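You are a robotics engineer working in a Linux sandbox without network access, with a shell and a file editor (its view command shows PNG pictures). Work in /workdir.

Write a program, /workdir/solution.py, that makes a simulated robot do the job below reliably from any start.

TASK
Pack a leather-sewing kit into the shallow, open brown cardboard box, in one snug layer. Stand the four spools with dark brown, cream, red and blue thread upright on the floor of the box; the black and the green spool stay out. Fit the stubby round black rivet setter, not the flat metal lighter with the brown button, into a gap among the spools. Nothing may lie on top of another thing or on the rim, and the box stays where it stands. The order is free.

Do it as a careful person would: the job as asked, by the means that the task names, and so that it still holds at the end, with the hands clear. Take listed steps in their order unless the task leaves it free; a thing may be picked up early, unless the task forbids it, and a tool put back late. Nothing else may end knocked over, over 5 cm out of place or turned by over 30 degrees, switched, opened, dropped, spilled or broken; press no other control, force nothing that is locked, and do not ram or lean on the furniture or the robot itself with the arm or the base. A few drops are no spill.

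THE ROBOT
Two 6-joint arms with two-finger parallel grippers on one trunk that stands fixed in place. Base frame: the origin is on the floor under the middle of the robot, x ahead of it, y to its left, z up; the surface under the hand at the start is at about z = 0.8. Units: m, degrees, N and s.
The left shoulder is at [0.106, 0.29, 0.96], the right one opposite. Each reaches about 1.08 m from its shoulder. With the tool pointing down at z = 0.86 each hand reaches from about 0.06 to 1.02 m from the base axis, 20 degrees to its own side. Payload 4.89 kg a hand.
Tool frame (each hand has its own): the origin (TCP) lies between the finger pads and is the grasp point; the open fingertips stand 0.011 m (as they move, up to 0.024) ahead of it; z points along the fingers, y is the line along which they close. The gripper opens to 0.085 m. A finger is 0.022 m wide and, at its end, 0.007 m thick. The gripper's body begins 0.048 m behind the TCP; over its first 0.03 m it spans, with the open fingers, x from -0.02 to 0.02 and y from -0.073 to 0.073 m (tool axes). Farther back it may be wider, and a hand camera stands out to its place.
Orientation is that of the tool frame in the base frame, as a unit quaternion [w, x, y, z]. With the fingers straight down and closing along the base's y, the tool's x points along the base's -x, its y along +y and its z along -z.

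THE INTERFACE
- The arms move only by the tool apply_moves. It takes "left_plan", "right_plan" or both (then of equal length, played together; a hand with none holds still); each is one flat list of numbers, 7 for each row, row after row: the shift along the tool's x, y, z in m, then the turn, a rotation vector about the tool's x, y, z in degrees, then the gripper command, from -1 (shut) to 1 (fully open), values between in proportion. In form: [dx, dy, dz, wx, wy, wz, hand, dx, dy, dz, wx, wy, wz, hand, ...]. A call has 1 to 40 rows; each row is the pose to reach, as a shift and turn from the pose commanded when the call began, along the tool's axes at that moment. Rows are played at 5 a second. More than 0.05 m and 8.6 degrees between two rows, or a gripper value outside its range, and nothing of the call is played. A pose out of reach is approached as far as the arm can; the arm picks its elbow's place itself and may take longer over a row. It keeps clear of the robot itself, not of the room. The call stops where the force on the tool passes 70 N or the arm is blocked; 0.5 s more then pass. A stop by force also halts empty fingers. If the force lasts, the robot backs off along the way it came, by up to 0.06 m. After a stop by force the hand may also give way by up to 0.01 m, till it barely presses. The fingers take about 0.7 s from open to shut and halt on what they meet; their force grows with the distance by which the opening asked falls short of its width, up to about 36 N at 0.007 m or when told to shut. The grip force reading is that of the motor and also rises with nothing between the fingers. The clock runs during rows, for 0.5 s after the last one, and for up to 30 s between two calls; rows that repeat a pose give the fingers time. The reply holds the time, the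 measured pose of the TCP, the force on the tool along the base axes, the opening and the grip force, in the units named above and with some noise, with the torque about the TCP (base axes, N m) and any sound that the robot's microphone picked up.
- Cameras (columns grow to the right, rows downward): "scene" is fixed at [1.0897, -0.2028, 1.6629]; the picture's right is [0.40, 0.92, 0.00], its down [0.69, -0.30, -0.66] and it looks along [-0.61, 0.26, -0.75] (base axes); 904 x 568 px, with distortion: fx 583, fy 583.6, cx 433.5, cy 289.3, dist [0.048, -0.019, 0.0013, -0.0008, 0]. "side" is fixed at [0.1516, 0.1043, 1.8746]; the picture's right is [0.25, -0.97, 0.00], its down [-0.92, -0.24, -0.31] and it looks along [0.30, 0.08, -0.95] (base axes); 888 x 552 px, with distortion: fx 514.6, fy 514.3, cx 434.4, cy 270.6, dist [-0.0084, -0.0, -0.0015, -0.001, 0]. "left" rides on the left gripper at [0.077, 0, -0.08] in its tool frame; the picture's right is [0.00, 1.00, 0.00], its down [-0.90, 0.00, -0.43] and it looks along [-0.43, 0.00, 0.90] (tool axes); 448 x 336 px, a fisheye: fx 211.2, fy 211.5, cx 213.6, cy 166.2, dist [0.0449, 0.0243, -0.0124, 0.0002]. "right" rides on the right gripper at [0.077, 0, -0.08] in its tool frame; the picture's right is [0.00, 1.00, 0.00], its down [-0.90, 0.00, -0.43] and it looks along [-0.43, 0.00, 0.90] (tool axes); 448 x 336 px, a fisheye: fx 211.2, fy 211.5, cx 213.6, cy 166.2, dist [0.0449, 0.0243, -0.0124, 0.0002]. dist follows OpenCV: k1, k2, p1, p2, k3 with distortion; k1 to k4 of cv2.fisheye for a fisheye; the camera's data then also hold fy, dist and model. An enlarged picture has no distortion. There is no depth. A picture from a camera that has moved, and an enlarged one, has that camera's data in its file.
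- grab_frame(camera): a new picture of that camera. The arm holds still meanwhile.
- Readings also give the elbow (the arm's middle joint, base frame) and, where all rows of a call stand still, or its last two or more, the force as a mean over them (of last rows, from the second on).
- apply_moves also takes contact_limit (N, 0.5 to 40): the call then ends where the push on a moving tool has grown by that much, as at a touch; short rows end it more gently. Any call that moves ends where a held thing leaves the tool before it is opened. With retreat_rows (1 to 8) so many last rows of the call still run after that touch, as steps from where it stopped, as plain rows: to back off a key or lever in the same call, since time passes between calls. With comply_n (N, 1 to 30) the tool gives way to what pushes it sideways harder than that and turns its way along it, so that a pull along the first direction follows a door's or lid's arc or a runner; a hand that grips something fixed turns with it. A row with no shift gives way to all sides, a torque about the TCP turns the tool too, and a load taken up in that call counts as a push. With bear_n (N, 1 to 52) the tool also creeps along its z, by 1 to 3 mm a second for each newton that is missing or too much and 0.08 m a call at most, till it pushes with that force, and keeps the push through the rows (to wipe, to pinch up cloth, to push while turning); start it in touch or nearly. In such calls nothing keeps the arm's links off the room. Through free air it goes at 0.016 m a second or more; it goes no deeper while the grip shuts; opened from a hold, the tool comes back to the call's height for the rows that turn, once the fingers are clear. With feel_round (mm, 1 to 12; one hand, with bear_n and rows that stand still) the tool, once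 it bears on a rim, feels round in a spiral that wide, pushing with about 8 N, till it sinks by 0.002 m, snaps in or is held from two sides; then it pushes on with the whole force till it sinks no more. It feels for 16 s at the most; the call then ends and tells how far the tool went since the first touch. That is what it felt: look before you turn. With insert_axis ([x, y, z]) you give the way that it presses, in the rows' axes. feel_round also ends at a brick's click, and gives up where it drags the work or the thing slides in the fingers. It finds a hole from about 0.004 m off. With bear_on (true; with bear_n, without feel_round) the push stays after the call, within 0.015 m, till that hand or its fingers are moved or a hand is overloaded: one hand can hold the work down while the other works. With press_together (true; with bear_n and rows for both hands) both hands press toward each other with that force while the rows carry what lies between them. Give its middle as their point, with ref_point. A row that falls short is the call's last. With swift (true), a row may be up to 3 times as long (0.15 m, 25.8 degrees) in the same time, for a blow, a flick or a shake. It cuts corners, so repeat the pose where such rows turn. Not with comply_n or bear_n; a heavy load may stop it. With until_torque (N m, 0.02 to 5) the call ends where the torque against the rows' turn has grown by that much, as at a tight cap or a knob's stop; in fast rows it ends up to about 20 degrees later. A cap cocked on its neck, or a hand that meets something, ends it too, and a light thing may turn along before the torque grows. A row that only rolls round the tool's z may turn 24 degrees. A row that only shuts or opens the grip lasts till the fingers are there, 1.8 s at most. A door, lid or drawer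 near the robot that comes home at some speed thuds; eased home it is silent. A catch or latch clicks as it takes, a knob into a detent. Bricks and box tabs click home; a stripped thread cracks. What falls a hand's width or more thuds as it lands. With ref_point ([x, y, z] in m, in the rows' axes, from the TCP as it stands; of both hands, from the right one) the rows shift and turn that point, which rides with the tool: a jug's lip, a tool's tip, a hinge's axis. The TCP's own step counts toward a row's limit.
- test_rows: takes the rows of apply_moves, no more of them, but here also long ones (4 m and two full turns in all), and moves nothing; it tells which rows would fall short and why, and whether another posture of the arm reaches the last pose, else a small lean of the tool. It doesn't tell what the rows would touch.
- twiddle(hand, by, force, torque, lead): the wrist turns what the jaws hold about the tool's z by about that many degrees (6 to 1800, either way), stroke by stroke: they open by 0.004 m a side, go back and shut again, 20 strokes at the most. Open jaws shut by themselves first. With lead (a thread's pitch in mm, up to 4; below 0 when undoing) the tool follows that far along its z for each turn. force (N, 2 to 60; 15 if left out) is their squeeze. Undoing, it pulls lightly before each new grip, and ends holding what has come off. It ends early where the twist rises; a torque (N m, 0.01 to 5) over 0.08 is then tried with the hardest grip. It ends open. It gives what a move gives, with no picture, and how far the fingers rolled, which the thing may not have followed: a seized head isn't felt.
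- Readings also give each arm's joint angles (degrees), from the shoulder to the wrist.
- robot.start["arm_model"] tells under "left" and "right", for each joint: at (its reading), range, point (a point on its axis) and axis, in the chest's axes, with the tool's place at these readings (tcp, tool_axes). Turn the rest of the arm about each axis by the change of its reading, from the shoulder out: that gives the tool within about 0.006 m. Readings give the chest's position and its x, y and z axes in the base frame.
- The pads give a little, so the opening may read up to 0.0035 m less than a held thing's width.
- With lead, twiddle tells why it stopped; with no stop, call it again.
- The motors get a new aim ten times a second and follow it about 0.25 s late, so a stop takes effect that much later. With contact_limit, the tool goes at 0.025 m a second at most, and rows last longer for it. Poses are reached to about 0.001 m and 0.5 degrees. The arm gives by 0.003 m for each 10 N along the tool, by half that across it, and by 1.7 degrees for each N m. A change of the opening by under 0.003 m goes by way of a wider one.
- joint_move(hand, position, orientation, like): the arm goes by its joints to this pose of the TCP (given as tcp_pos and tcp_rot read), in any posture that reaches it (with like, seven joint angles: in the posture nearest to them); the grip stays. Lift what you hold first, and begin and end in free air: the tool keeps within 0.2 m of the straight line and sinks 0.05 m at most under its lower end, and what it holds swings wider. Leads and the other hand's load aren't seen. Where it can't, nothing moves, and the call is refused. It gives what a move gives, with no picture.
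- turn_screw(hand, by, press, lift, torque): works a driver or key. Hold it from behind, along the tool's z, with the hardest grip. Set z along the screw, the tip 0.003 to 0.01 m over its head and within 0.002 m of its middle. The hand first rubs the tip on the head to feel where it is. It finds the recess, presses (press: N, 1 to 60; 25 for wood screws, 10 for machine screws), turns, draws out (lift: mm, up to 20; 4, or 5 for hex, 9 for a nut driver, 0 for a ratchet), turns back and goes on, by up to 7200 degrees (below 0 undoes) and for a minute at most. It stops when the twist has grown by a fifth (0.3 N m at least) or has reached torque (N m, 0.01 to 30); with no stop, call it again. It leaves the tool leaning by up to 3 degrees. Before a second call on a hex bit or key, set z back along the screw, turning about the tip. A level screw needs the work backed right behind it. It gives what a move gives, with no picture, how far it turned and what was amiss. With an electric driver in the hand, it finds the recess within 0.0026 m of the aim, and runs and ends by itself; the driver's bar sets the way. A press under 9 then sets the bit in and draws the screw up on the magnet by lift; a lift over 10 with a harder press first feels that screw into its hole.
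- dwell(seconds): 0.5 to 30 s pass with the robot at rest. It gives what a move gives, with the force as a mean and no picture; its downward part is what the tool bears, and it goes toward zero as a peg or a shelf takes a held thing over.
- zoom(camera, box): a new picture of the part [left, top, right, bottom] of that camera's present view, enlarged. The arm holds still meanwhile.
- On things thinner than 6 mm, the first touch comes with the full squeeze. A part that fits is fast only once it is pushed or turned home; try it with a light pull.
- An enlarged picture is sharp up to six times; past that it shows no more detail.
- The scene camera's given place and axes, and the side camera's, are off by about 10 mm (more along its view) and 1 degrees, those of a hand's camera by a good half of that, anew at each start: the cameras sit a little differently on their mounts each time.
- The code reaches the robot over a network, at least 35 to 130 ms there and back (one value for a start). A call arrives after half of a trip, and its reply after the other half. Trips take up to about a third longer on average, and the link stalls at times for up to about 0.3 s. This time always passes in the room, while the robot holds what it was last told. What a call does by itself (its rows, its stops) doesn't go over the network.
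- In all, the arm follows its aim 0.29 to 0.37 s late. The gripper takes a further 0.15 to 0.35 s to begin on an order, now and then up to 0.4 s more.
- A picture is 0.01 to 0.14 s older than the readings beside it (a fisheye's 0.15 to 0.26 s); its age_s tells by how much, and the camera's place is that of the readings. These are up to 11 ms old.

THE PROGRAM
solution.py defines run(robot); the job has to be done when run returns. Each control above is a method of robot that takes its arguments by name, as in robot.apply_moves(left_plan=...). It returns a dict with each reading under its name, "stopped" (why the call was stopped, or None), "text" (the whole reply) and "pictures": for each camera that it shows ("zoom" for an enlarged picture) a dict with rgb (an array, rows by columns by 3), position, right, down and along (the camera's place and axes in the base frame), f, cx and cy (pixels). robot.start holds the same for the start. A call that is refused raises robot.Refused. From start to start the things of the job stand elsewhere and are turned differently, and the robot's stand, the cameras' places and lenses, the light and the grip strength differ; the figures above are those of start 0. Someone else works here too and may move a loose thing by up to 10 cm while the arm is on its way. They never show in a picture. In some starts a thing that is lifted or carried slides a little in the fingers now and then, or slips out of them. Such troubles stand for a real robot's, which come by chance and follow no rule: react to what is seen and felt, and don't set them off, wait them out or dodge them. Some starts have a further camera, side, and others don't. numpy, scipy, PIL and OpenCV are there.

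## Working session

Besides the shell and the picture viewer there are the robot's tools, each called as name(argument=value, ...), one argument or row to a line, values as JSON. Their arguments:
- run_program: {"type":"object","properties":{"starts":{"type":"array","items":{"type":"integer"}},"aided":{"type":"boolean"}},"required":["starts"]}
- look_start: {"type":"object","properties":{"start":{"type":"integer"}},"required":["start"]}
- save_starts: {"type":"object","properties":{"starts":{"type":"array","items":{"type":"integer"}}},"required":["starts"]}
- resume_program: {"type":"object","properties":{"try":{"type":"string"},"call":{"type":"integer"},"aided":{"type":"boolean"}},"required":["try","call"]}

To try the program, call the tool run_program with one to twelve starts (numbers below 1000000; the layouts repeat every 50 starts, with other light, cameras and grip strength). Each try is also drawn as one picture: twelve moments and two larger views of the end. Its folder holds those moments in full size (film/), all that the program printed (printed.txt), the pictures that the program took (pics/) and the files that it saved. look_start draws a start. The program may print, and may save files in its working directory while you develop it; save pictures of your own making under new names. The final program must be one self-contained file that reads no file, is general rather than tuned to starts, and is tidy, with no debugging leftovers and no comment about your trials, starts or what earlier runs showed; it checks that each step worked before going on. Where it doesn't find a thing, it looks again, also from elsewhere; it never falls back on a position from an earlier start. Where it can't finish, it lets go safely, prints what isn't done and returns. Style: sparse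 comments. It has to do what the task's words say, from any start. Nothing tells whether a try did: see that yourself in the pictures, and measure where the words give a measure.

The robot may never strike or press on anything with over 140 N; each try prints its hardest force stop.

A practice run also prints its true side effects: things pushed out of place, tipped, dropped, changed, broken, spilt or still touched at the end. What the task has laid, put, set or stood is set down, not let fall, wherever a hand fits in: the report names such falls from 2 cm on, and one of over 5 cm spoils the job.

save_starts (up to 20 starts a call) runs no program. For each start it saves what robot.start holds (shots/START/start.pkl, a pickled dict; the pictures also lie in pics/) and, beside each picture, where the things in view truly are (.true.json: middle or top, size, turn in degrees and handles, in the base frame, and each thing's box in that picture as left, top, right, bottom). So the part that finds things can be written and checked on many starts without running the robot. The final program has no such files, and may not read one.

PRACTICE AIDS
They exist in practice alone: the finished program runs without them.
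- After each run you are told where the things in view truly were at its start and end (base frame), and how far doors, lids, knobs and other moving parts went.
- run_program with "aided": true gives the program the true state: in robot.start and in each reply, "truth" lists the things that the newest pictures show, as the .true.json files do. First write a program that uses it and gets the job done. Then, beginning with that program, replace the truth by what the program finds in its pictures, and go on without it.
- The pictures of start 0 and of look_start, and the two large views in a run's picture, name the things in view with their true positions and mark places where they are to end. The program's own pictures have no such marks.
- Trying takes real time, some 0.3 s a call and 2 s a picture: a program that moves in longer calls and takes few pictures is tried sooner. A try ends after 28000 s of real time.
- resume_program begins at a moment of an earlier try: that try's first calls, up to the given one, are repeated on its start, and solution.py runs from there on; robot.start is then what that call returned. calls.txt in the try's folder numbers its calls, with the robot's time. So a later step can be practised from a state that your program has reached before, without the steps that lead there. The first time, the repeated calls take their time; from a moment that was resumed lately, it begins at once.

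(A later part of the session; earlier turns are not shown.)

```bash
cd /workdir; F='shift_fallen|stand_up|>>>|zoom<make|NEW'; for s in 100 101 104 108; do echo == $s; grep -E "$F" runs/017_start$s/log.txt | grep -vE 'settle<|release|NEW' | sed -E 's/<rescue//; s/stopped in row.*/STOP/; s/ F \[[^,]*, [^,]*,/ Fz/; s/thread//g' | cut -c1-150 | head -$([ $s = 104 ] && echo 38 || echo 22); done
```

```text
== 100
>>> Trying again: DROPPED #0 [  8. -78.] [('threa', [0.667, 0.18, 0.819], 90)].
73 114.3 zoom zoom<make_out_fallen<search
78 132.1 zoom zoom<make_out_fallen
79 135.6 l open<shift_fallen [0.7107, 0.1933, 0.9537] gap 0.0533 Fz 0.0]  
82 140.8 l lower<pick<shift_fallen [0.6671, 0.1778, 0.8334] gap 0.0533 Fz -0.4]  [-1, 2, 14] tilt90 
83 142.8 l open<grasp<pick<shift_fallen [0.6672, 0.1779, 0.8335] gap 0.0379 Fz 0.5]  [0, 0, 14] tilt90 
84 144.5 l rise<shift_fallen [0.6668, 0.1785, 0.9166] gap 0.0379 Fz -0.6]  [0, 0, 20] tilt90 
85 147.4 l fly<shift_fallen [0.4467, 0.3993, 0.9118] gap 0.0379 Fz -0.2]  [0, 0, 19] tilt90 
86 151.4 l lower<set_down<shift_fallen [0.4486, 0.401, 0.8381] gap 0.0379 Fz 0.5]  [0, 0, 19] tilt90 STOP
87 152.3 l lower<set_down<shift_fallen [0.4484, 0.4009, 0.8408] gap 0.0379 Fz -0.4]  [0, 1, 19] tilt91 
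88 153.5 l lower<set_down<shift_fallen [0.4481, 0.4007, 0.8384] gap 0.0379 Fz 1.9]  [0, 0, 19] tilt90 STOP
95 160.0 zoom zoom<make_out_fallen
96 163.4 l open<stand_up [0.4474, 0.4496, 0.9514] gap 0.0649 Fz 0.7]  
99 169.2 l lower<pick<stand_up [0.4487, 0.3936, 0.834] gap 0.0649 Fz 0.6]  [4, 1, 16] tilt90 STOP
100 170.1 l lower<pick<stand_up [0.4488, 0.3936, 0.8371] gap 0.0649 Fz -0.3]  [6, 1, 18] tilt90 
101 171.2 l lower<pick<stand_up [0.4487, 0.3938, 0.8351] gap 0.0649 Fz -0.1]  [5, 1, 16] tilt90 STOP
>>> Trying again: something is in the fingers' way.
>>> Giving up: a spool is not to be seen.
>>> Not packed: 1 of the spools and the rivet setter.
== 101
>>> Trying again: DROPPED #0 [-86.  24.] [].
>>> Trying again: DROPPED #3 [-30.  -4.] [('threa', [0.592, 0.111, 0.871], 11)].
238 335.2 zoom zoom<make_out_fallen<search
242 354.3 zoom zoom<make_out_fallen
243 358.2 l open<shift_fallen [0.5805, 0.0416, 0.9542] gap 0.0531 Fz -0.6]  
245 362.5 l lower<pick<shift_fallen [0.5937, 0.091, 0.8407] gap 0.0531 Fz -0.3]  [0, -1, 18] tilt90 [58, -2, 14] tilt0 
246 363.4 l lower<pick<shift_fallen [0.5938, 0.091, 0.8429] gap 0.0531 Fz -0.1]  [0, -1, 20] tilt90 
247 364.4 l lower<pick<shift_fallen [0.5925, 0.0914, 0.8401] gap 0.0531 Fz -0.8]  [0, 1, 17] tilt90 [58, 0, 13] tilt0 
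248 370.1 l open<grasp<pick<shift_fallen [0.5928, 0.0915, 0.8404] gap 0.0408 Fz 0.0]  [0, -2, 17] tilt90 [56, -7, 13] tilt0 
249 371.6 l rise<shift_fallen [0.5925, 0.0914, 0.9142] gap 0.0408 Fz -1.7]  [0, -2, 17] tilt90 [56, -7, 13] tilt0 
250 376.4 l fly<shift_fallen [0.49, 0.2922, 0.9166] gap 0.0408 Fz -1.9]  [0, -1, 18] tilt89 [57, -7, 13] tilt1 
251 378.1 l fly<shift_fallen [0.4589, 0.3383, 0.9146] gap 0.0408 Fz -1.3]  [0, -1, 18] tilt91 [57, -7, 13] tilt1 
252 382.3 l lower<set_down<shift_fallen [0.4595, 0.341, 0.8407] gap 0.0408 Fz 1.2]  [0, -2, 18] tilt90 [57, -8, 14] tilt0 STOP
253 383.3 l lower<set_down<shift_fallen [0.4589, 0.3419, 0.8431] gap 0.0408 Fz -2.0]  [0, -1, 18] tilt90 [57, -8, 13] tilt0 
254 384.5 l lower<set_down<shift_fallen [0.4596, 0.3409, 0.8404] gap 0.0408 Fz 0.3]  [0, -1, 17] tilt90 [57, -8, 13] tilt0 STOP
261 390.9 zoom zoom<make_out_fallen
262 394.7 l open<stand_up [0.4627, 0.3888, 0.9513] gap 0.0651 Fz 0.0]  
265 400.8 l lower<pick<stand_up [0.4613, 0.337, 0.8301] gap 0.0651 Fz 0.7]  [1, 0, 8] tilt90 [44, -5, -30] tilt0 STOP
266 406.5 l open<grasp<pick<stand_up [0.4613, 0.337, 0.8303] gap 0.0408 Fz 0.1]  [1, -2, 8] tilt90 [43, -8, -29] tilt0 
267 407.7 l rise<stand_up [0.4623, 0.3379, 0.855] gap 0.0408 Fz -1.3]  [1, -1, 8] tilt90 [43, -7, -30] tilt0 
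268 410.7 l stand_up [0.4616, 0.3491, 0.854] gap 0.0408 Fz -2.5]  [1, -1, 9] tilt176 [41, -8, -28] tilt85 
269 411.8 l lower<set_down<stand_up [0.4609, 0.3495, 0.8522] gap 0.0408 Fz 1.9]  [1, -1, 8] tilt176 [41, -7, -28] tilt86 STOP
== 104
>>> Trying again: DROPPED #0 [70. 66.] [('threa', [0.331, -0.103, 0.819], 90)].
74 115.9 zoom zoom<make_out_fallen<search
75 115.9 zoom zoom<make_out_fallen<search
79 134.0 zoom zoom<make_out_fallen
80 137.6 r open<shift_fallen [0.367, -0.1327, 0.9451] gap 0.0533 Fz -0.2]  
84 143.8 r lower<pick<shift_fallen [0.3309, -0.1048, 0.8322] gap 0.0533 Fz -0.3]  [1, 1, 13] tilt90 
85 146.3 r open<grasp<pick<shift_fallen [0.3311, -0.1049, 0.8322] gap 0.038 Fz 0.3]  [1, 1, 13] tilt90 
86 148.1 r rise<shift_fallen [0.3318, -0.1042, 0.9171] gap 0.038 Fz -0.5]  [1, 0, 13] tilt90 
87 151.1 r fly<shift_fallen [0.48, -0.3803, 0.9135] gap 0.038 Fz -0.4]  [1, 0, 13] tilt90 
88 155.4 r lower<set_down<shift_fallen [0.4797, -0.3802, 0.8319] gap 0.038 Fz 1.6]  [1, 0, 13] tilt90 STOP
95 162.6 zoom zoom<make_out_fallen
96 166.4 r open<stand_up [0.4781, -0.4321, 0.9515] gap 0.0651 Fz 0.2]  
100 173.6 r lower<pick<stand_up [0.4777, -0.3726, 0.8287] gap 0.0651 Fz -0.3]  [1, 1, 12] tilt90 
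101 175.8 r open<grasp<pick<stand_up [0.4777, -0.3726, 0.8288] gap 0.038 Fz -0.1]  [1, 0, 12] tilt90 
102 177.0 r rise<stand_up [0.4769, -0.3734, 0.8539] gap 0.038 Fz 0.5]  [1, 0, 12] tilt90 
103 180.1 r stand_up [0.4796, -0.3886, 0.8549] gap 0.038 Fz -0.5]  [1, -1, 12] tilt4 
104 182.2 r lower<set_down<stand_up [0.4797, -0.3876, 0.8321] gap 0.038 Fz 2.1]  [1, 0, 12] tilt4 STOP
105 183.2 r lower<set_down<stand_up [0.4786, -0.3878, 0.8354] gap 0.038 Fz -0.4]  [0, 0, 11] tilt4 
106 184.5 r lower<set_down<stand_up [0.4799, -0.3887, 0.8319] gap 0.038 Fz 1.9]  [1, 0, 12] tilt4 STOP
>>> Trying again: DROPPED #2 [40. 29.] [('threa', [0.479, -0.168, 0.823], 90)].
241 376.2 zoom zoom<make_out_fallen<search
245 394.3 zoom zoom<make_out_fallen
246 398.1 r open<shift_fallen [0.4274, -0.1647, 0.9738] gap 0.0529 Fz 0.2]  
249 404.0 r lower<pick<shift_fallen [0.3999, -0.1221, 0.8635] gap 0.0529 Fz -0.3]  [-9, 0, 36] tilt0 
250 405.0 r lower<pick<shift_fallen [0.3998, -0.121, 0.8655] gap 0.0529 Fz 0.3]  [-9, -1, 38] tilt0 
251 406.0 r lower<pick<shift_fallen [0.4009, -0.122, 0.8617] gap 0.0529 Fz 0.2]  [-8, 0, 35] tilt0 
252 408.3 r open<grasp<pick<shift_fallen [0.4007, -0.1218, 0.8625] gap 0.0406 Fz 1.9]  [-8, -1, 36] tilt0 
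253 409.7 r rise<shift_fallen [0.3986, -0.1228, 0.9144] gap 0.0406 Fz 0.9]  [-8, 0, 35] tilt0 
254 412.3 r fly<shift_fallen [0.478, -0.3792, 0.9145] gap 0.0406 Fz -0.1]  [-8, 0, 35] tilt0 
255 415.8 r lower<set_down<shift_fallen [0.4807, -0.3785, 0.8585] gap 0.0406 Fz 0.7]  [-7, 0, 35] tilt0 STOP
256 416.8 r lower<set_down<shift_fallen [0.4808, -0.3786, 0.862] gap 0.0406 Fz -0.9]  [-8, 0, 35] tilt1 
257 418.0 r lower<set_down<shift_fallen [0.481, -0.3794, 0.8587] gap 0.0406 Fz 1.8]  [-8, 0, 35] tilt0 STOP
264 425.0 zoom zoom<make_out_fallen
273 440.1 zoom zoom<make_out_fallen<search
274 440.1 zoom zoom<make_out_fallen<search
275 440.1 zoom zoom<make_out_fallen<search
276 440.1 zoom zoom<make_out_fallen<search
280 463.1 zoom zoom<make_out_fallen
== 108
>>> Trying again: DROPPED #1 [ 19. -91.] [('threa', [0.376, -0.251, 0.819], 90)].
113 158.8 zoom zoom<make_out_fallen<search
117 177.2 zoom zoom<make_out_fallen
118 180.3 r open<shift_fallen [0.3249, -0.06, 0.9833] gap 0.054 Fz -0.5]  
121 185.3 r lower<pick<shift_fallen [0.341, -0.106, 0.8699] gap 0.054 Fz -0.2]  [6, 0, 43] tilt0 
122 187.4 r open<grasp<pick<shift_fallen [0.341, -0.106, 0.8699] gap 0.0409 Fz 0.1]  [6, -1, 43] tilt0 
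123 188.6 r rise<shift_fallen [0.3408, -0.1063, 0.9194] gap 0.0409 Fz -0.3]  [6, 0, 42] tilt1 
124 193.3 r fly<shift_fallen [0.43, -0.3096, 0.9202] gap 0.0409 Fz 0.1]  [6, 0, 42] tilt1 
125 195.6 r fly<shift_fallen [0.4602, -0.3791, 0.919] gap 0.0409 Fz -0.7]  [6, 0, 43] tilt1 
126 198.8 r lower<set_down<shift_fallen [0.4608, -0.3792, 0.8661] gap 0.0409 Fz 1.0]  [6, -1, 42] tilt0 STOP
127 199.6 r lower<set_down<shift_fallen [0.4619, -0.3801, 0.8689] gap 0.0409 Fz -1.1]  [6, 0, 43] tilt1 
128 200.8 r lower<set_down<shift_fallen [0.4614, -0.3792, 0.8661] gap 0.0409 Fz -0.4]  [6, 0, 42] tilt0 STOP
>>> Trying again: it came to rest on something.
144 226.8 zoom zoom<make_out_fallen<search
148 245.4 zoom zoom<make_out_fallen
149 248.9 r open<shift_fallen [0.3691, -0.1997, 0.9521] gap 0.0531 Fz 0.3]  
152 253.9 r lower<pick<shift_fallen [0.3764, -0.2496, 0.8336] gap 0.0531 Fz -0.2]  [1, 1, 15] tilt90 
153 256.0 r open<grasp<pick<shift_fallen [0.3764, -0.2496, 0.8336] gap 0.0379 Fz -0.3]  [1, 0, 15] tilt90 
154 257.6 r rise<shift_fallen [0.3761, -0.2497, 0.9145] gap 0.0379 Fz -0.4]  [1, 0, 14] tilt90 
155 262.3 r fly<shift_fallen [0.4464, -0.3572, 0.9141] gap 0.0379 Fz -0.8]  [1, 0, 14] tilt91 
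156 263.8 r fly<shift_fallen [0.4613, -0.3806, 0.9164] gap 0.0379 Fz -0.2]  [2, 1, 14] tilt90 
157 268.2 r lower<set_down<shift_fallen [0.4618, -0.3805, 0.8337] gap 0.0379 Fz 0.7]  [1, 0, 15] tilt90 STOP
```

```bash
cd /workdir && ls . dev runs | head -100 && wc -l dev/vis.py dev/ctl.py && cat dev/vis.py
```

```text
.:
dev
mk.sh
mont.py
pics
runs
shots
solution.py
start0
v

dev:
base.py
cam.py
ctl.py
data.py
drop.py
ex1.py
ex2.py
ex3.py
ex4.py
ex5.py
ex6.py
ex7.py
ex8.py
hook.py
sol_v1.py
t.py
t1.py
t2.py
t3.py
t4.py
t5.py
t6.py
t7.py
t8.py
t9.py
tc.py
tk.py
tl.py
tq.py
vis.py

runs:
002_start0
003_start5
004_start8
005_start19
005_start2
006_start0
007_start9
008_start1
008_start2
008_start3
008_start4
008_start6
008_start7
009_start1
009_start2
010_start10
010_start11
010_start12
010_start13
010_start14
010_start15
010_start16
010_start17
010_start18
010_start5
010_start8
010_start9
011_start50
011_start51
011_start53
011_start54
011_start56
011_start57
011_start58
011_start59
011_start60
011_start61
012_start17
013_start50
013_start52
013_start53
013_start54
013_start55
013_start56
013_start57
013_start59
013_start62
013_start64
013_start66
013_start69
014_start51
014_start52
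014_start55
014_start57
014_start62
014_start69
  443 dev/vis.py
  540 dev/ctl.py
  983 total
import cv2
import numpy as np
from scipy.optimize import least_squares
from scipy.spatial.transform import Rotation

TABLE = 0.8
BOX_HALF = np.array([0.060, 0.0625])
WALL, RIM, FLOOR = 0.003, TABLE + 0.040, TABLE + 0.004
SPOOL_R, SPOOL_H, THREAD_R, HOLE_R = 0.0205, 0.047, 0.0175, 0.0062
SETTER_LEN, HEAD_LEN, HEAD_R, SHANK_R = 0.044, 0.024, 0.0095, 0.006
LYING = [(TABLE + SPOOL_R, 90)]
LEANING = [(TABLE + 0.055, 90), (TABLE + 0.04, 60), (TABLE + 0.05, 35), (TABLE + 0.035, 20)]
WANTED = ("dark brown", "cream", "red", "blue")
FINE = 0.00025

OPEN, SPOOL_GAP, SETTER_GAP = 0.085, 0.0395, 0.045
CLEAR, HOVER = TABLE + 0.115, TABLE + 0.085
REACH, BACK = 0.9, 0.62
CORNER = BOX_HALF - WALL - SPOOL_R - 0.0018

# Hand poses for looking: x, y, z, yaw and (survey only) pitch.
SURVEY = [(0.45, 0.48, 1.12, 0, 0), (0.45, 0.15, 1.12, 0, 0), (0.46, 0.2, 0.97, -80, 0),
          (0.44, 0.25, 1.02, -150, 0), (0.5, 0.25, 0.95, 0, 15), (0.45, 0.25, 0.97, 80, 0)]
LOOKOUTS = [(x, y * side, z, 0) for side in (1, -1) for x, y, z in
            ((0.42, 0.1, 1.06), (0.42, 0.35, 1.06), (0.42, 0.6, 1.06), (0.62, 0.45, 1.15), (0.62, 0.12, 1.15))]
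BACK_LOOKOUTS = [(0.74, 0.08, 1.15, -150), (0.8, 0.02, 1.15, -100)]


# ---------------------------------------------------------------- geometry

def norm(v):
    return float(np.linalg.norm(v))


def heading(deg):
    return np.stack([np.cos(np.radians(deg)), np.sin(np.radians(deg))], -1)


def frame(deg):
    return heading(np.array([deg, deg + 90]))


def bearing(v):
    return float(np.degrees(np.arctan2(v[1], v[0])))


def wrap(deg, period=360):
    return (deg + period / 2) % period - period / 2


def at(xy, z):
    xy = np.asarray(xy, float)[..., :2]
    return np.concatenate([xy, np.broadcast_to(z, xy.shape[:-1])[..., None]], -1)


def blur(img, sigma):
    return cv2.GaussianBlur(img, (0, 0), sigma)


def peaks(score, floor, spacing):
    top = cv2.dilate(score, np.ones((spacing, spacing), np.uint8))
    cells = np.argwhere((score >= top) & (score > floor))
    return cells[np.argsort(-score[tuple(cells.T)])]


def ridge(profiles):
    """Place (in samples, interpolated) and height of the maximum of each row."""
    k = np.clip(profiles.argmax(1), 1, profiles.shape[1] - 2)
    a, b, c = (profiles[np.arange(len(k)), k + d] for d in (-1, 0, 1))
    return k + np.clip(0.5 * (a - c) / np.minimum(a - 2 * b + c, -1e-9), -1, 1), b


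# ---------------------------------------------------------------- cameras

class View:
    """A hand camera's picture; mount is the camera's shift and turn from its stated pose."""

    def __init__(self, picture, mount=np.zeros(6)):
        self.rgb = np.asarray(picture["rgb"], np.float32)
        self.stated_axes = Rotation.from_matrix(
            np.c_[picture["right"], picture["down"], picture["along"]]).as_matrix()
        self.stated_pos = np.array(picture["position"], float)
        self.focal = np.array([picture["f"], picture.get("fy", picture["f"])])
        self.centre = np.array([picture["cx"], picture["cy"]]) - 0.5
        self.fisheye = picture["dist"] if picture.get("model") == "fisheye" else None
        self.remount(mount)

    def remount(self, mount):
        self.pos = self.stated_pos + self.stated_axes @ mount[:3]
        self.axes = self.stated_axes @ Rotation.from_rotvec(mount[3:]).as_matrix()

    def project(self, points):
        d = (np.asarray(points, float) - self.pos) @ self.axes
        if self.fisheye is None:
            scale = 1 / np.maximum(d[..., 2], 1e-3)
        else:
            r = np.hypot(d[..., 0], d[..., 1]) + 1e-12
            angle = np.minimum(np.arctan2(r, d[..., 2]), 1.4)
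            scale = angle * np.polyval([*self.fisheye[::-1], 1], angle ** 2) / r
        return d[..., :2] * scale[..., None] * self.focal + self.centre

    def sample(self, points, horizon=0.25):
        """Colours at a grid of points, and which of them lie in the picture ahead of the fingers."""
        uv = self.project(points).astype(np.float32)
        colours = cv2.remap(self.rgb, uv[..., 0], uv[..., 1], cv2.INTER_CUBIC, borderMode=cv2.BORDER_REPLICATE)
        seen = np.all((uv > 1) & (uv < np.array(self.rgb.shape[1::-1]) - 2), -1)
        if self.fisheye is not None:
            n = (uv - self.centre) / self.focal
            seen &= (np.hypot(n[..., 0], n[..., 1]) < 1.05) & (n[..., 1] < horizon)
        return np.maximum(colours, 0), seen

    def chart(self, middle, half, z, res, horizon=0.25):
        """The picture laid flat on the plane at height z: colours, mask and each cell's x, y."""
        steps = np.arange(-half, half + res / 2, res)
        xy = np.stack(np.meshgrid(middle[0] + steps, middle[1] + steps, indexing="ij"), -1)
        return *self.sample(at(xy, z), horizon), xy


def grain_matches(views, reach):
    """Patches of bare wood found in two views: view numbers, both rays and a weight matrix."""
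    middle, res, h = np.mean([v.pos[:2] for v in views], 0), 0.0012, 14
    maps = []
    for view in views:
        img, seen, xy = view.chart(middle, 0.3, TABLE, res, horizon=0.17)
        grey = np.log(img.mean(2) + 20)
        grain = blur(grey, 1.0) - blur(grey, 5)
        bare = seen & (blur(grey, 3) > np.median(grey[seen]) - 0.3) & (blur(np.abs(grain), 3) < 0.07)
        maps.append((grain, cv2.erode(bare.astype(np.uint8), np.ones((2 * h + 7,) * 2, np.uint8))))
    found, m = [], h + reach
    for i, (a, mask_a) in enumerate(maps):
        for j, (b, mask_b) in enumerate(maps[:i]):
            mask = np.pad((mask_a & mask_b)[m:-m, m:-m], m)
            corners = cv2.goodFeaturesToTrack(a, 80, 0.001, 11, mask=mask, blockSize=17)
            for c, r in [] if corners is None else corners[:, 0].astype(int):
                fit = cv2.matchTemplate(b[r - m:r + m + 1, c - m:c + m + 1],
                                        a[r - h:r + h + 1, c - h:c + h + 1], cv2.TM_CCOEFF_NORMED)
                y, x = np.unravel_index(fit.argmax(), fit.shape)
                if fit[y, x] < 0.7 or min(x, y) == 0 or max(x, y) == 2 * reach:
                    continue
                n = fit[y - 1:y + 2, x - 1:x + 2].astype(float)
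                cross = (n[0, 2] + n[2, 0] - n[2, 2] - n[0, 0]) / 4
                curve = np.array([[2 * n[1, 1] - n[0, 1] - n[2, 1], cross], [cross, 2 * n[1, 1] - n[1, 0] - n[1, 2]]])
                sharp, axes = np.linalg.eigh(curve)
                if sharp[0] < 0.004:
                    continue
                shift = np.linalg.solve(curve, [n[2, 1] - n[0, 1], n[1, 2] - n[1, 0]]) / 2 + [y - reach, x - reach]
                found.append((i, j, (at(xy[r, c], TABLE) - views[i].pos) @ views[i].axes,
                              (at(xy[r, c] + shift * res, TABLE) - views[j].pos) @ views[j].axes,
                              (axes * np.sqrt(np.minimum(sharp / (1.02 - n[1, 1]), 1))).T))
    return [np.array(column) for column in zip(*found)]


def calibrate(views):
    """The mount at which all views agree on the table's grain, and how many patches then agree."""
    axes, places = np.array([v.stated_axes for v in views]), np.array([v.stated_pos for v in views])

    def landing(mount, k, rays):
        start = places[k] + axes[k] @ mount[:3]
        rays = np.einsum("nij,nj->ni", axes[k], Rotation.from_rotvec(mount[3:]).apply(rays))
        return start[:, :2] + rays[:, :2] * ((TABLE - start[:, 2]) / rays[:, 2])[:, None]

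    def misfit(mount, i, j, rays_i, rays_j, weight):
        gaps = np.einsum("nij,nj->ni", weight, landing(mount, i, rays_i) - landing(mount, j, rays_j))
        return np.r_[gaps.ravel() * 1000, mount * 15]

    mount, agreeing = np.zeros(6), 0
    for reach, scales in ((22, (4, 1.2, 0.4)), (4, (0.3,))):
        matches = grain_matches(views, reach)
        if not matches:
            break
        for scale in scales:
            fit = least_squares(misfit, mount, args=matches, loss="cauchy", f_scale=scale, x_scale=0.003)
            mount = fit.x
        for view in views:
            view.remount(mount)
        agreeing = int((np.hypot(*fit.fun[:-6].reshape(-1, 2).T) < 0.7).sum())
    return mount, agreeing


def fit_outline(view, outline, feature, xy, yaw, reaches):
    """Slides an outline onto edges where feature falls outward: its pose and which points found one."""
    for reach in reaches:
        offsets = np.arange(-reach, reach + FINE / 2, FINE)
        points, normals = outline(xy, yaw, view.pos)
        colours, seen = view.sample(points[:, None] + offsets[:, None] * normals[:, None])
        place, height = ridge(-np.gradient(cv2.GaussianBlur(feature(colours), (9, 1), 1.5), axis=1))
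        gaps, usable, step = offsets[0] + place * FINE, seen.all(1) & (height > 0.015), np.zeros(3)
        terms = np.c_[normals[:, :2], np.cross(points - at(xy, 0), normals)[:, 2]]
        for scale in np.geomspace(reach, 0.0006, 8):
            w = usable / np.hypot(1, ((gaps - terms @ step) / scale) ** 2)
            step = np.linalg.lstsq(terms * w[:, None], gaps * w, rcond=1e-3)[0]
        xy, yaw = xy + step[:2], yaw + np.degrees(step[2])
    return xy, yaw, usable & (np.abs(gaps - terms @ step) < 0.0012)


def best_matches(feature, xy, inside, yaws, floor):
    """Where a shape stands out most from its surroundings in a chart, as (score, xy, yaw)."""
    res = xy[1, 0, 0] - xy[0, 0, 0]
    cells = np.moveaxis(np.mgrid[-1:1:2j * round(0.12 / res) + 1j, -1:1:2j * round(0.12 / res) + 1j], 0, -1)
    cells *= res * round(0.12 / res)
    scores = []
    for yaw in yaws:
        body, around = inside(cells @ frame(yaw).T)
        scores.append(cv2.filter2D(feature, -1, body / body.sum() - around / around.sum()))
    best, turned = np.max(scores, 0), np.argmax(scores, 0)
    return [(float(best[r, c]), xy[r, c], yaws[turned[r, c]])
            for r, c in peaks(best, floor, 2 * round(0.015 / res) + 1)]


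# ---------------------------------------------------------------- spools

def fit_top(view, xy, z):
    """Centre of a spool's upper flange near xy, or None if what lies there is no such flange."""
    rays, radii = heading(np.arange(0, 360, 10)), np.arange(0, 0.027, FINE)
    inner = (radii > 0.003) & (radii < 0.0095)
    for _ in range(3):
        colours, seen = view.sample(at(xy + rays[:, None] * radii[:, None], z))
        grey = cv2.GaussianBlur(colours.mean(2), (9, 1), 1.5)
        edge = radii[inner][0] + ridge(np.gradient(grey, axis=1)[:, inner])[0] * FINE
        terms, keep = np.c_[rays, np.ones(len(rays))], np.ones(len(rays), bool)
        for limit in (0.0012, 0.0007):
            circle = np.linalg.lstsq(terms[keep], edge[keep], rcond=None)[0]
            keep = np.abs(terms @ circle - edge) < limit
        xy = xy + circle[:2]

    def band(r0, r1):
        return np.log(colours[:, (radii >= r0) & (radii <= r1)] + 8).mean(1)

    round_hole = seen[:, inner].all() and keep.mean() > 0.74 and abs(circle[2] - HOLE_R) < 0.0011
    dark_hole = all(np.percentile((band(0.0075, 0.0095) - band(0.003, 0.005)).mean(1), [15, 50]) > [0.08, 0.33])
    plain = np.percentile(np.abs(band(0.009, 0.012) - band(0.014, 0.017)).max(1), 70) < 0.19
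    paler = np.median((band(0.0225, 0.0255) - band(0.009, 0.016)) @ [1, -1, 0]) > 0.012
    return xy if round_hole and dark_hole and plain and paler else None


def spool_tops(view, middle, half, z):
    img, seen, xy = view.chart(middle, half, z, 0.0015)
    grey = np.log(img.mean(2) + 8)
    r = np.hypot(*np.mgrid[-12:13, -12:13]) * 0.0015
    disc, ring = (m.astype(np.float32) / m.sum() for m in (r < 0.005, (r > 0.009) & (r < 0.017)))
    flange = cv2.filter2D(grey, -1, ring)
    spread = np.sqrt(np.maximum(cv2.filter2D(grey * grey, -1, ring) - flange ** 2, 0))
    score = (flange - cv2.filter2D(grey, -1, disc) - spread) * seen
    tops = []
    for r, c in peaks(score, 0.12, 13)[:25]:
        top = fit_top(view, xy[r, c], z)
        if top is not None and all(norm(top - other) > SPOOL_R for other in tops):
            tops.append(top)
    return tops


def colour_name(thread, flange):
    ratio = np.log((thread + 3) / (flange + 3))
    red, blue = ratio[0] - ratio[1], ratio[2] - ratio[1]
    if red > 0.58:
        return "red"
    if blue - red > 0.3 and blue > 0.1:
        return "blue"
    if ratio.mean() > -1.0 and red > -0.12:
        return "cream"
    return "dark brown" if red > 0.13 else "other"


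def thread_colour(view, xy):
    facing = heading(bearing(view.pos[:2] - xy) + np.linspace(-35, 35, 15))[:, None]
    thread, _ = view.sample(at(xy + THREAD_R * facing + np.zeros((8, 1)), TABLE + np.linspace(0.010, 0.028, 8)))
    flange, _ = view.sample(at(xy + 0.014 * facing, TABLE + SPOOL_H))
    return colour_name(np.median(thread, (0, 1)), np.median(flange, (0, 1)))


def spool_edges(poses, eye):
    """For poses (x, y, z, heading, tilt): points on a spool's edges, their directions and which are in sight."""
    tilt = np.radians(poses[:, 4])
    axis = at(heading(poses[:, 3]) * np.sin(tilt)[:, None], np.cos(tilt))
    along = np.sum((eye - poses[:, :3]) * axis, 1, keepdims=True)
    up = eye - poses[:, :3] - along * axis
    up /= np.linalg.norm(up, axis=1, keepdims=True)
    basis = np.stack([up, np.cross(axis, up), axis * np.where(along < 0, -1, 1)], 1)
    end, front = SPOOL_H / 2, np.linspace(-70, 70, 9)
    arcs = [(SPOOL_R, end, front), (SPOOL_R, end - 0.003, front), (SPOOL_R, -end, front),
            (THREAD_R, 0.003 - end, front), (SPOOL_R, end, front + 180), (HOLE_R, end, np.arange(0, 360, 45))]
    lines = [at(np.tile(THREAD_R * heading(side), (10, 1)), np.linspace(-0.017, 0.014, 10)) for side in (-85, 85)]
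    points = np.concatenate(lines + [at(r * heading(angles), h) for r, h, angles in arcs])
    directions = np.concatenate([np.tile([0, 0, 1], (20, 1))] + [at(heading(angles + 90), 0) for *_, angles in arcs])
    in_sight = (np.arange(len(points)) < 56) | (np.abs(along) > end + 0.03)
    return poses[:, None, :3] + points @ basis, directions @ basis, in_sight


def edge_scorer(view, middle, half, res, slack):
    """A function that tells how well spools in given poses match the edges of a view."""
    z = TABLE + SPOOL_R
    img, seen, xy = view.chart(middle, half, z, res)
    slope = np.gradient(blur(np.log(img + 20), 0.0007 / res), res, axis=(0, 1))
    slope = slope[0] + 1j * slope[1]
    field = (slope ** 2).sum(-1) / ((np.abs(slope) ** 2).sum(-1) + 2500) * seen
    field = blur(field.real, slack / res) + 1j * blur(field.imag, slack / res)

    def score(poses):
        points, directions, in_sight = spool_edges(poses, view.pos)
        rays = points - view.pos
        rays /= rays[..., 2:]
        cells = np.rint((view.pos[:2] + rays[..., :2] * (z - view.pos[2]) - xy[0, 0]) / res).astype(int)
        run = (directions - rays * directions[..., 2:]) @ [1, 1j, 0]
        match = -(field[tuple(np.clip(cells, 0, len(xy) - 1).T)].T * np.conj(run) / run).real
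        return (match * in_sight).sum(1) / in_sight.sum(1)

    return score


def pose_grid(middle, half, step, stances):
    steps = np.arange(-half, half + step / 2, step)
    for z, tilt in stances:
        for yaw in np.arange(0, 180 if tilt == 90 else 360, 15 if tilt == 90 else 30):
            yield np.stack(np.meshgrid(middle[0] + steps, middle[1] + steps, z, yaw, tilt), -1).reshape(-1, 5)


def spool_guesses(view, middle, half, stances, count):
    """The poses, well apart, at which a spool in one of the stances (height, tilt) fits a view best."""
    score = edge_scorer(view, middle, half + 0.06, 0.001, 0.0012)
    scored = np.concatenate([np.c_[poses, score(poses)] for poses in pose_grid(middle, half, 0.004, stances)])
    guesses = []
    for _ in range(count):
        guesses.append(scored[scored[:, 5].argmax()].copy())
        scored[np.hypot(*(scored[:, :2] - guesses[-1][:2]).T) < 0.012, 5] = -1
    return [guess[:5] for guess in guesses]


def fit_spool(view, pose):
    """The spool pose near a guess that matches a view best, and how well."""
    rng = np.random.default_rng(0)
    for slack in (0.0015, 0.0007, 0.0003):
        score = edge_scorer(view, pose, 0.07, 0.0005, slack)
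        spread = np.diag((slack * np.array([2, 2, 8, 6000, 9000])) ** 2)
        for _ in range(8):
            poses = rng.multivariate_normal(pose, spread, 300)
            best = poses[np.argsort(-score(poses))[:30]]
            spread = 0.7 * (best - pose).T @ (best - pose) / len(best) + 0.3 * spread
            pose = best.mean(0)
    return score(pose[None])[0], pose


def fallen_spools(view, guesses, least):
    """Poses, the likeliest first, of spools near the guesses that do not stand on the ground."""
    fits = sorted((fit_spool(view, guess) for guess in guesses), key=lambda fit: -fit[0])
    return [pose for score, pose in fits if score > least and pose[2] > TABLE + 0.008
            and (abs(pose[4]) > 15 or pose[2] > FLOOR + SPOOL_H / 2 + 0.012)]


# ---------------------------------------------------------------- box

def brownness(img):
    return np.log((img[..., 0] + 10) / (img[..., 2] + 10))


def box_shape(uv):
    out = np.abs(uv).max(-1)
    return (out > 0.025) & (out < 0.058), (out > 0.069) & (out < 0.083)


def box_outline(xy, yaw, eye):
    points, normals = [], []
    for side in range(4):
        (out, run), half = frame(yaw + 90 * side), BOX_HALF[side % 2]
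        z = RIM if (eye[:2] - xy) @ out < half else TABLE
        points.append(at(xy + half * out + np.linspace(-0.052, 0.052, 27)[:, None] * run, z))
        normals.append(np.tile(at(out, 0), (27, 1)))
    return np.concatenate(points), np.concatenate(normals)


def box_guesses(view):
    img, seen, xy = view.chart(view.pos, 0.4, RIM - 0.015, 0.004)
    brown, light = brownness(img), img.mean(2)
    wood = np.median(brown[seen & (light >= np.median(light[seen]))])
    return best_matches(np.clip((brown - wood) / 0.45, 0, 1) * seen, xy, box_shape, np.arange(0, 90, 7.5), 0.4)


def fit_box(view, xy, yaw, reaches=(0.012, 0.005, 0.003)):
    """The box's middle, the heading of its shorter width, and the share of each side that is seen there."""
    xy, yaw, backed = fit_outline(view, box_outline, brownness, xy, yaw, reaches)
    return xy, yaw, backed.reshape(4, -1).mean(1)


# ---------------------------------------------------------------- setter

def blued(img):
    """High on the setter's blue-black steel, lower on wood, card, stone and bright metal."""
    return np.log((img[..., 2] + 6) / (img[..., 0] + 6)) - 0.25 * np.log(img[..., 0] / 25 + 1)


def setter_shape(uv):
    along, across = uv[..., 0], np.abs(uv[..., 1])
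    shoulder = HEAD_LEN - SETTER_LEN / 2
    out = np.maximum(np.abs(along) - SETTER_LEN / 2,
                     np.minimum(np.maximum(across - HEAD_R, along - shoulder), across - SHANK_R))
    return out < -0.0005, (out > 0.0005) & (out < 0.004)


def rod_outline(centre, yaw, eye, sections):
    """Outline, seen from eye, of a lying round thing made of sections (from, to, radius)."""
    axis = at(heading(yaw), 0)
    up = (eye - centre) - axis * ((eye - centre) @ axis)
    distance, up = norm(up), up / norm(up)
    side = np.cross(up, axis)
    points, normals = [], []
    for start, end, radius in sections:
        for sign in (-1, 1):
            normal = sign * side * np.sqrt(1 - (radius / distance) ** 2) + up * radius / distance
            for along in np.arange(start + 0.002, end - 0.0015, 0.0015):
                points.append(centre + along * axis + radius * normal)
                normals.append(normal)
    for sign, along, radius in ((-1, *sections[0][::2]), (1, *sections[-1][1:])):
        bulge = -up if sign * ((eye - centre) @ axis - along) > 0 else up
        for across in np.arange(0.002 - radius, radius - 0.0015, 0.001):
            points.append(centre + along * axis + across * side + np.sqrt(radius ** 2 - across ** 2) * bulge)
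            normals.append(sign * axis)
    return np.array(points), np.array(normals)


def setter_guesses(view, middle, half, ground, res):
    img, seen, xy = view.chart(middle, half, ground + HEAD_R, res)
    wood = min(np.median(brownness(img)[seen]), 0.25)
    steel = np.clip(blur(blued(img), 0.7) + wood + 0.15, 0, 0.5) * seen
    return best_matches(steel, xy, setter_shape, np.arange(0, 360, 7.5), 0.1)


def find_setter(view, middle, ground):
    """The setter's middle and the heading from its head to its shank in an enlarged view, or None."""
    half, shoulder = SETTER_LEN / 2, HEAD_LEN - SETTER_LEN / 2
    sections = [(-half, shoulder, HEAD_R), (shoulder, half, SHANK_R)]
    cells = np.stack(np.meshgrid(np.linspace(-0.019, 0.019, 20), np.linspace(-0.004, 0.004, 5)), -1)

    def outline(xy, yaw, eye):
        return rod_outline(at(xy, ground + HEAD_R), yaw, eye, sections)

    found, best = None, 0.78
    for _, guess, turned in setter_guesses(view, middle, 0.06, ground, 0.001)[:3]:
        for swing in (0, -10, 10, 180):
            xy, yaw, backed = fit_outline(view, outline, blued, guess, turned + swing, (0.003, 0.002, 0.0015))
            body = np.median(view.sample(at(xy + cells @ frame(yaw), ground + HEAD_R))[0], (0, 1))
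            black = body[0] < 0.4 * np.percentile(view.rgb[..., 0], 90) and abs(brownness(body)) < 0.4
            if black and backed.mean() > best:
                found, best = (xy, yaw), backed.mean()
    return found
```

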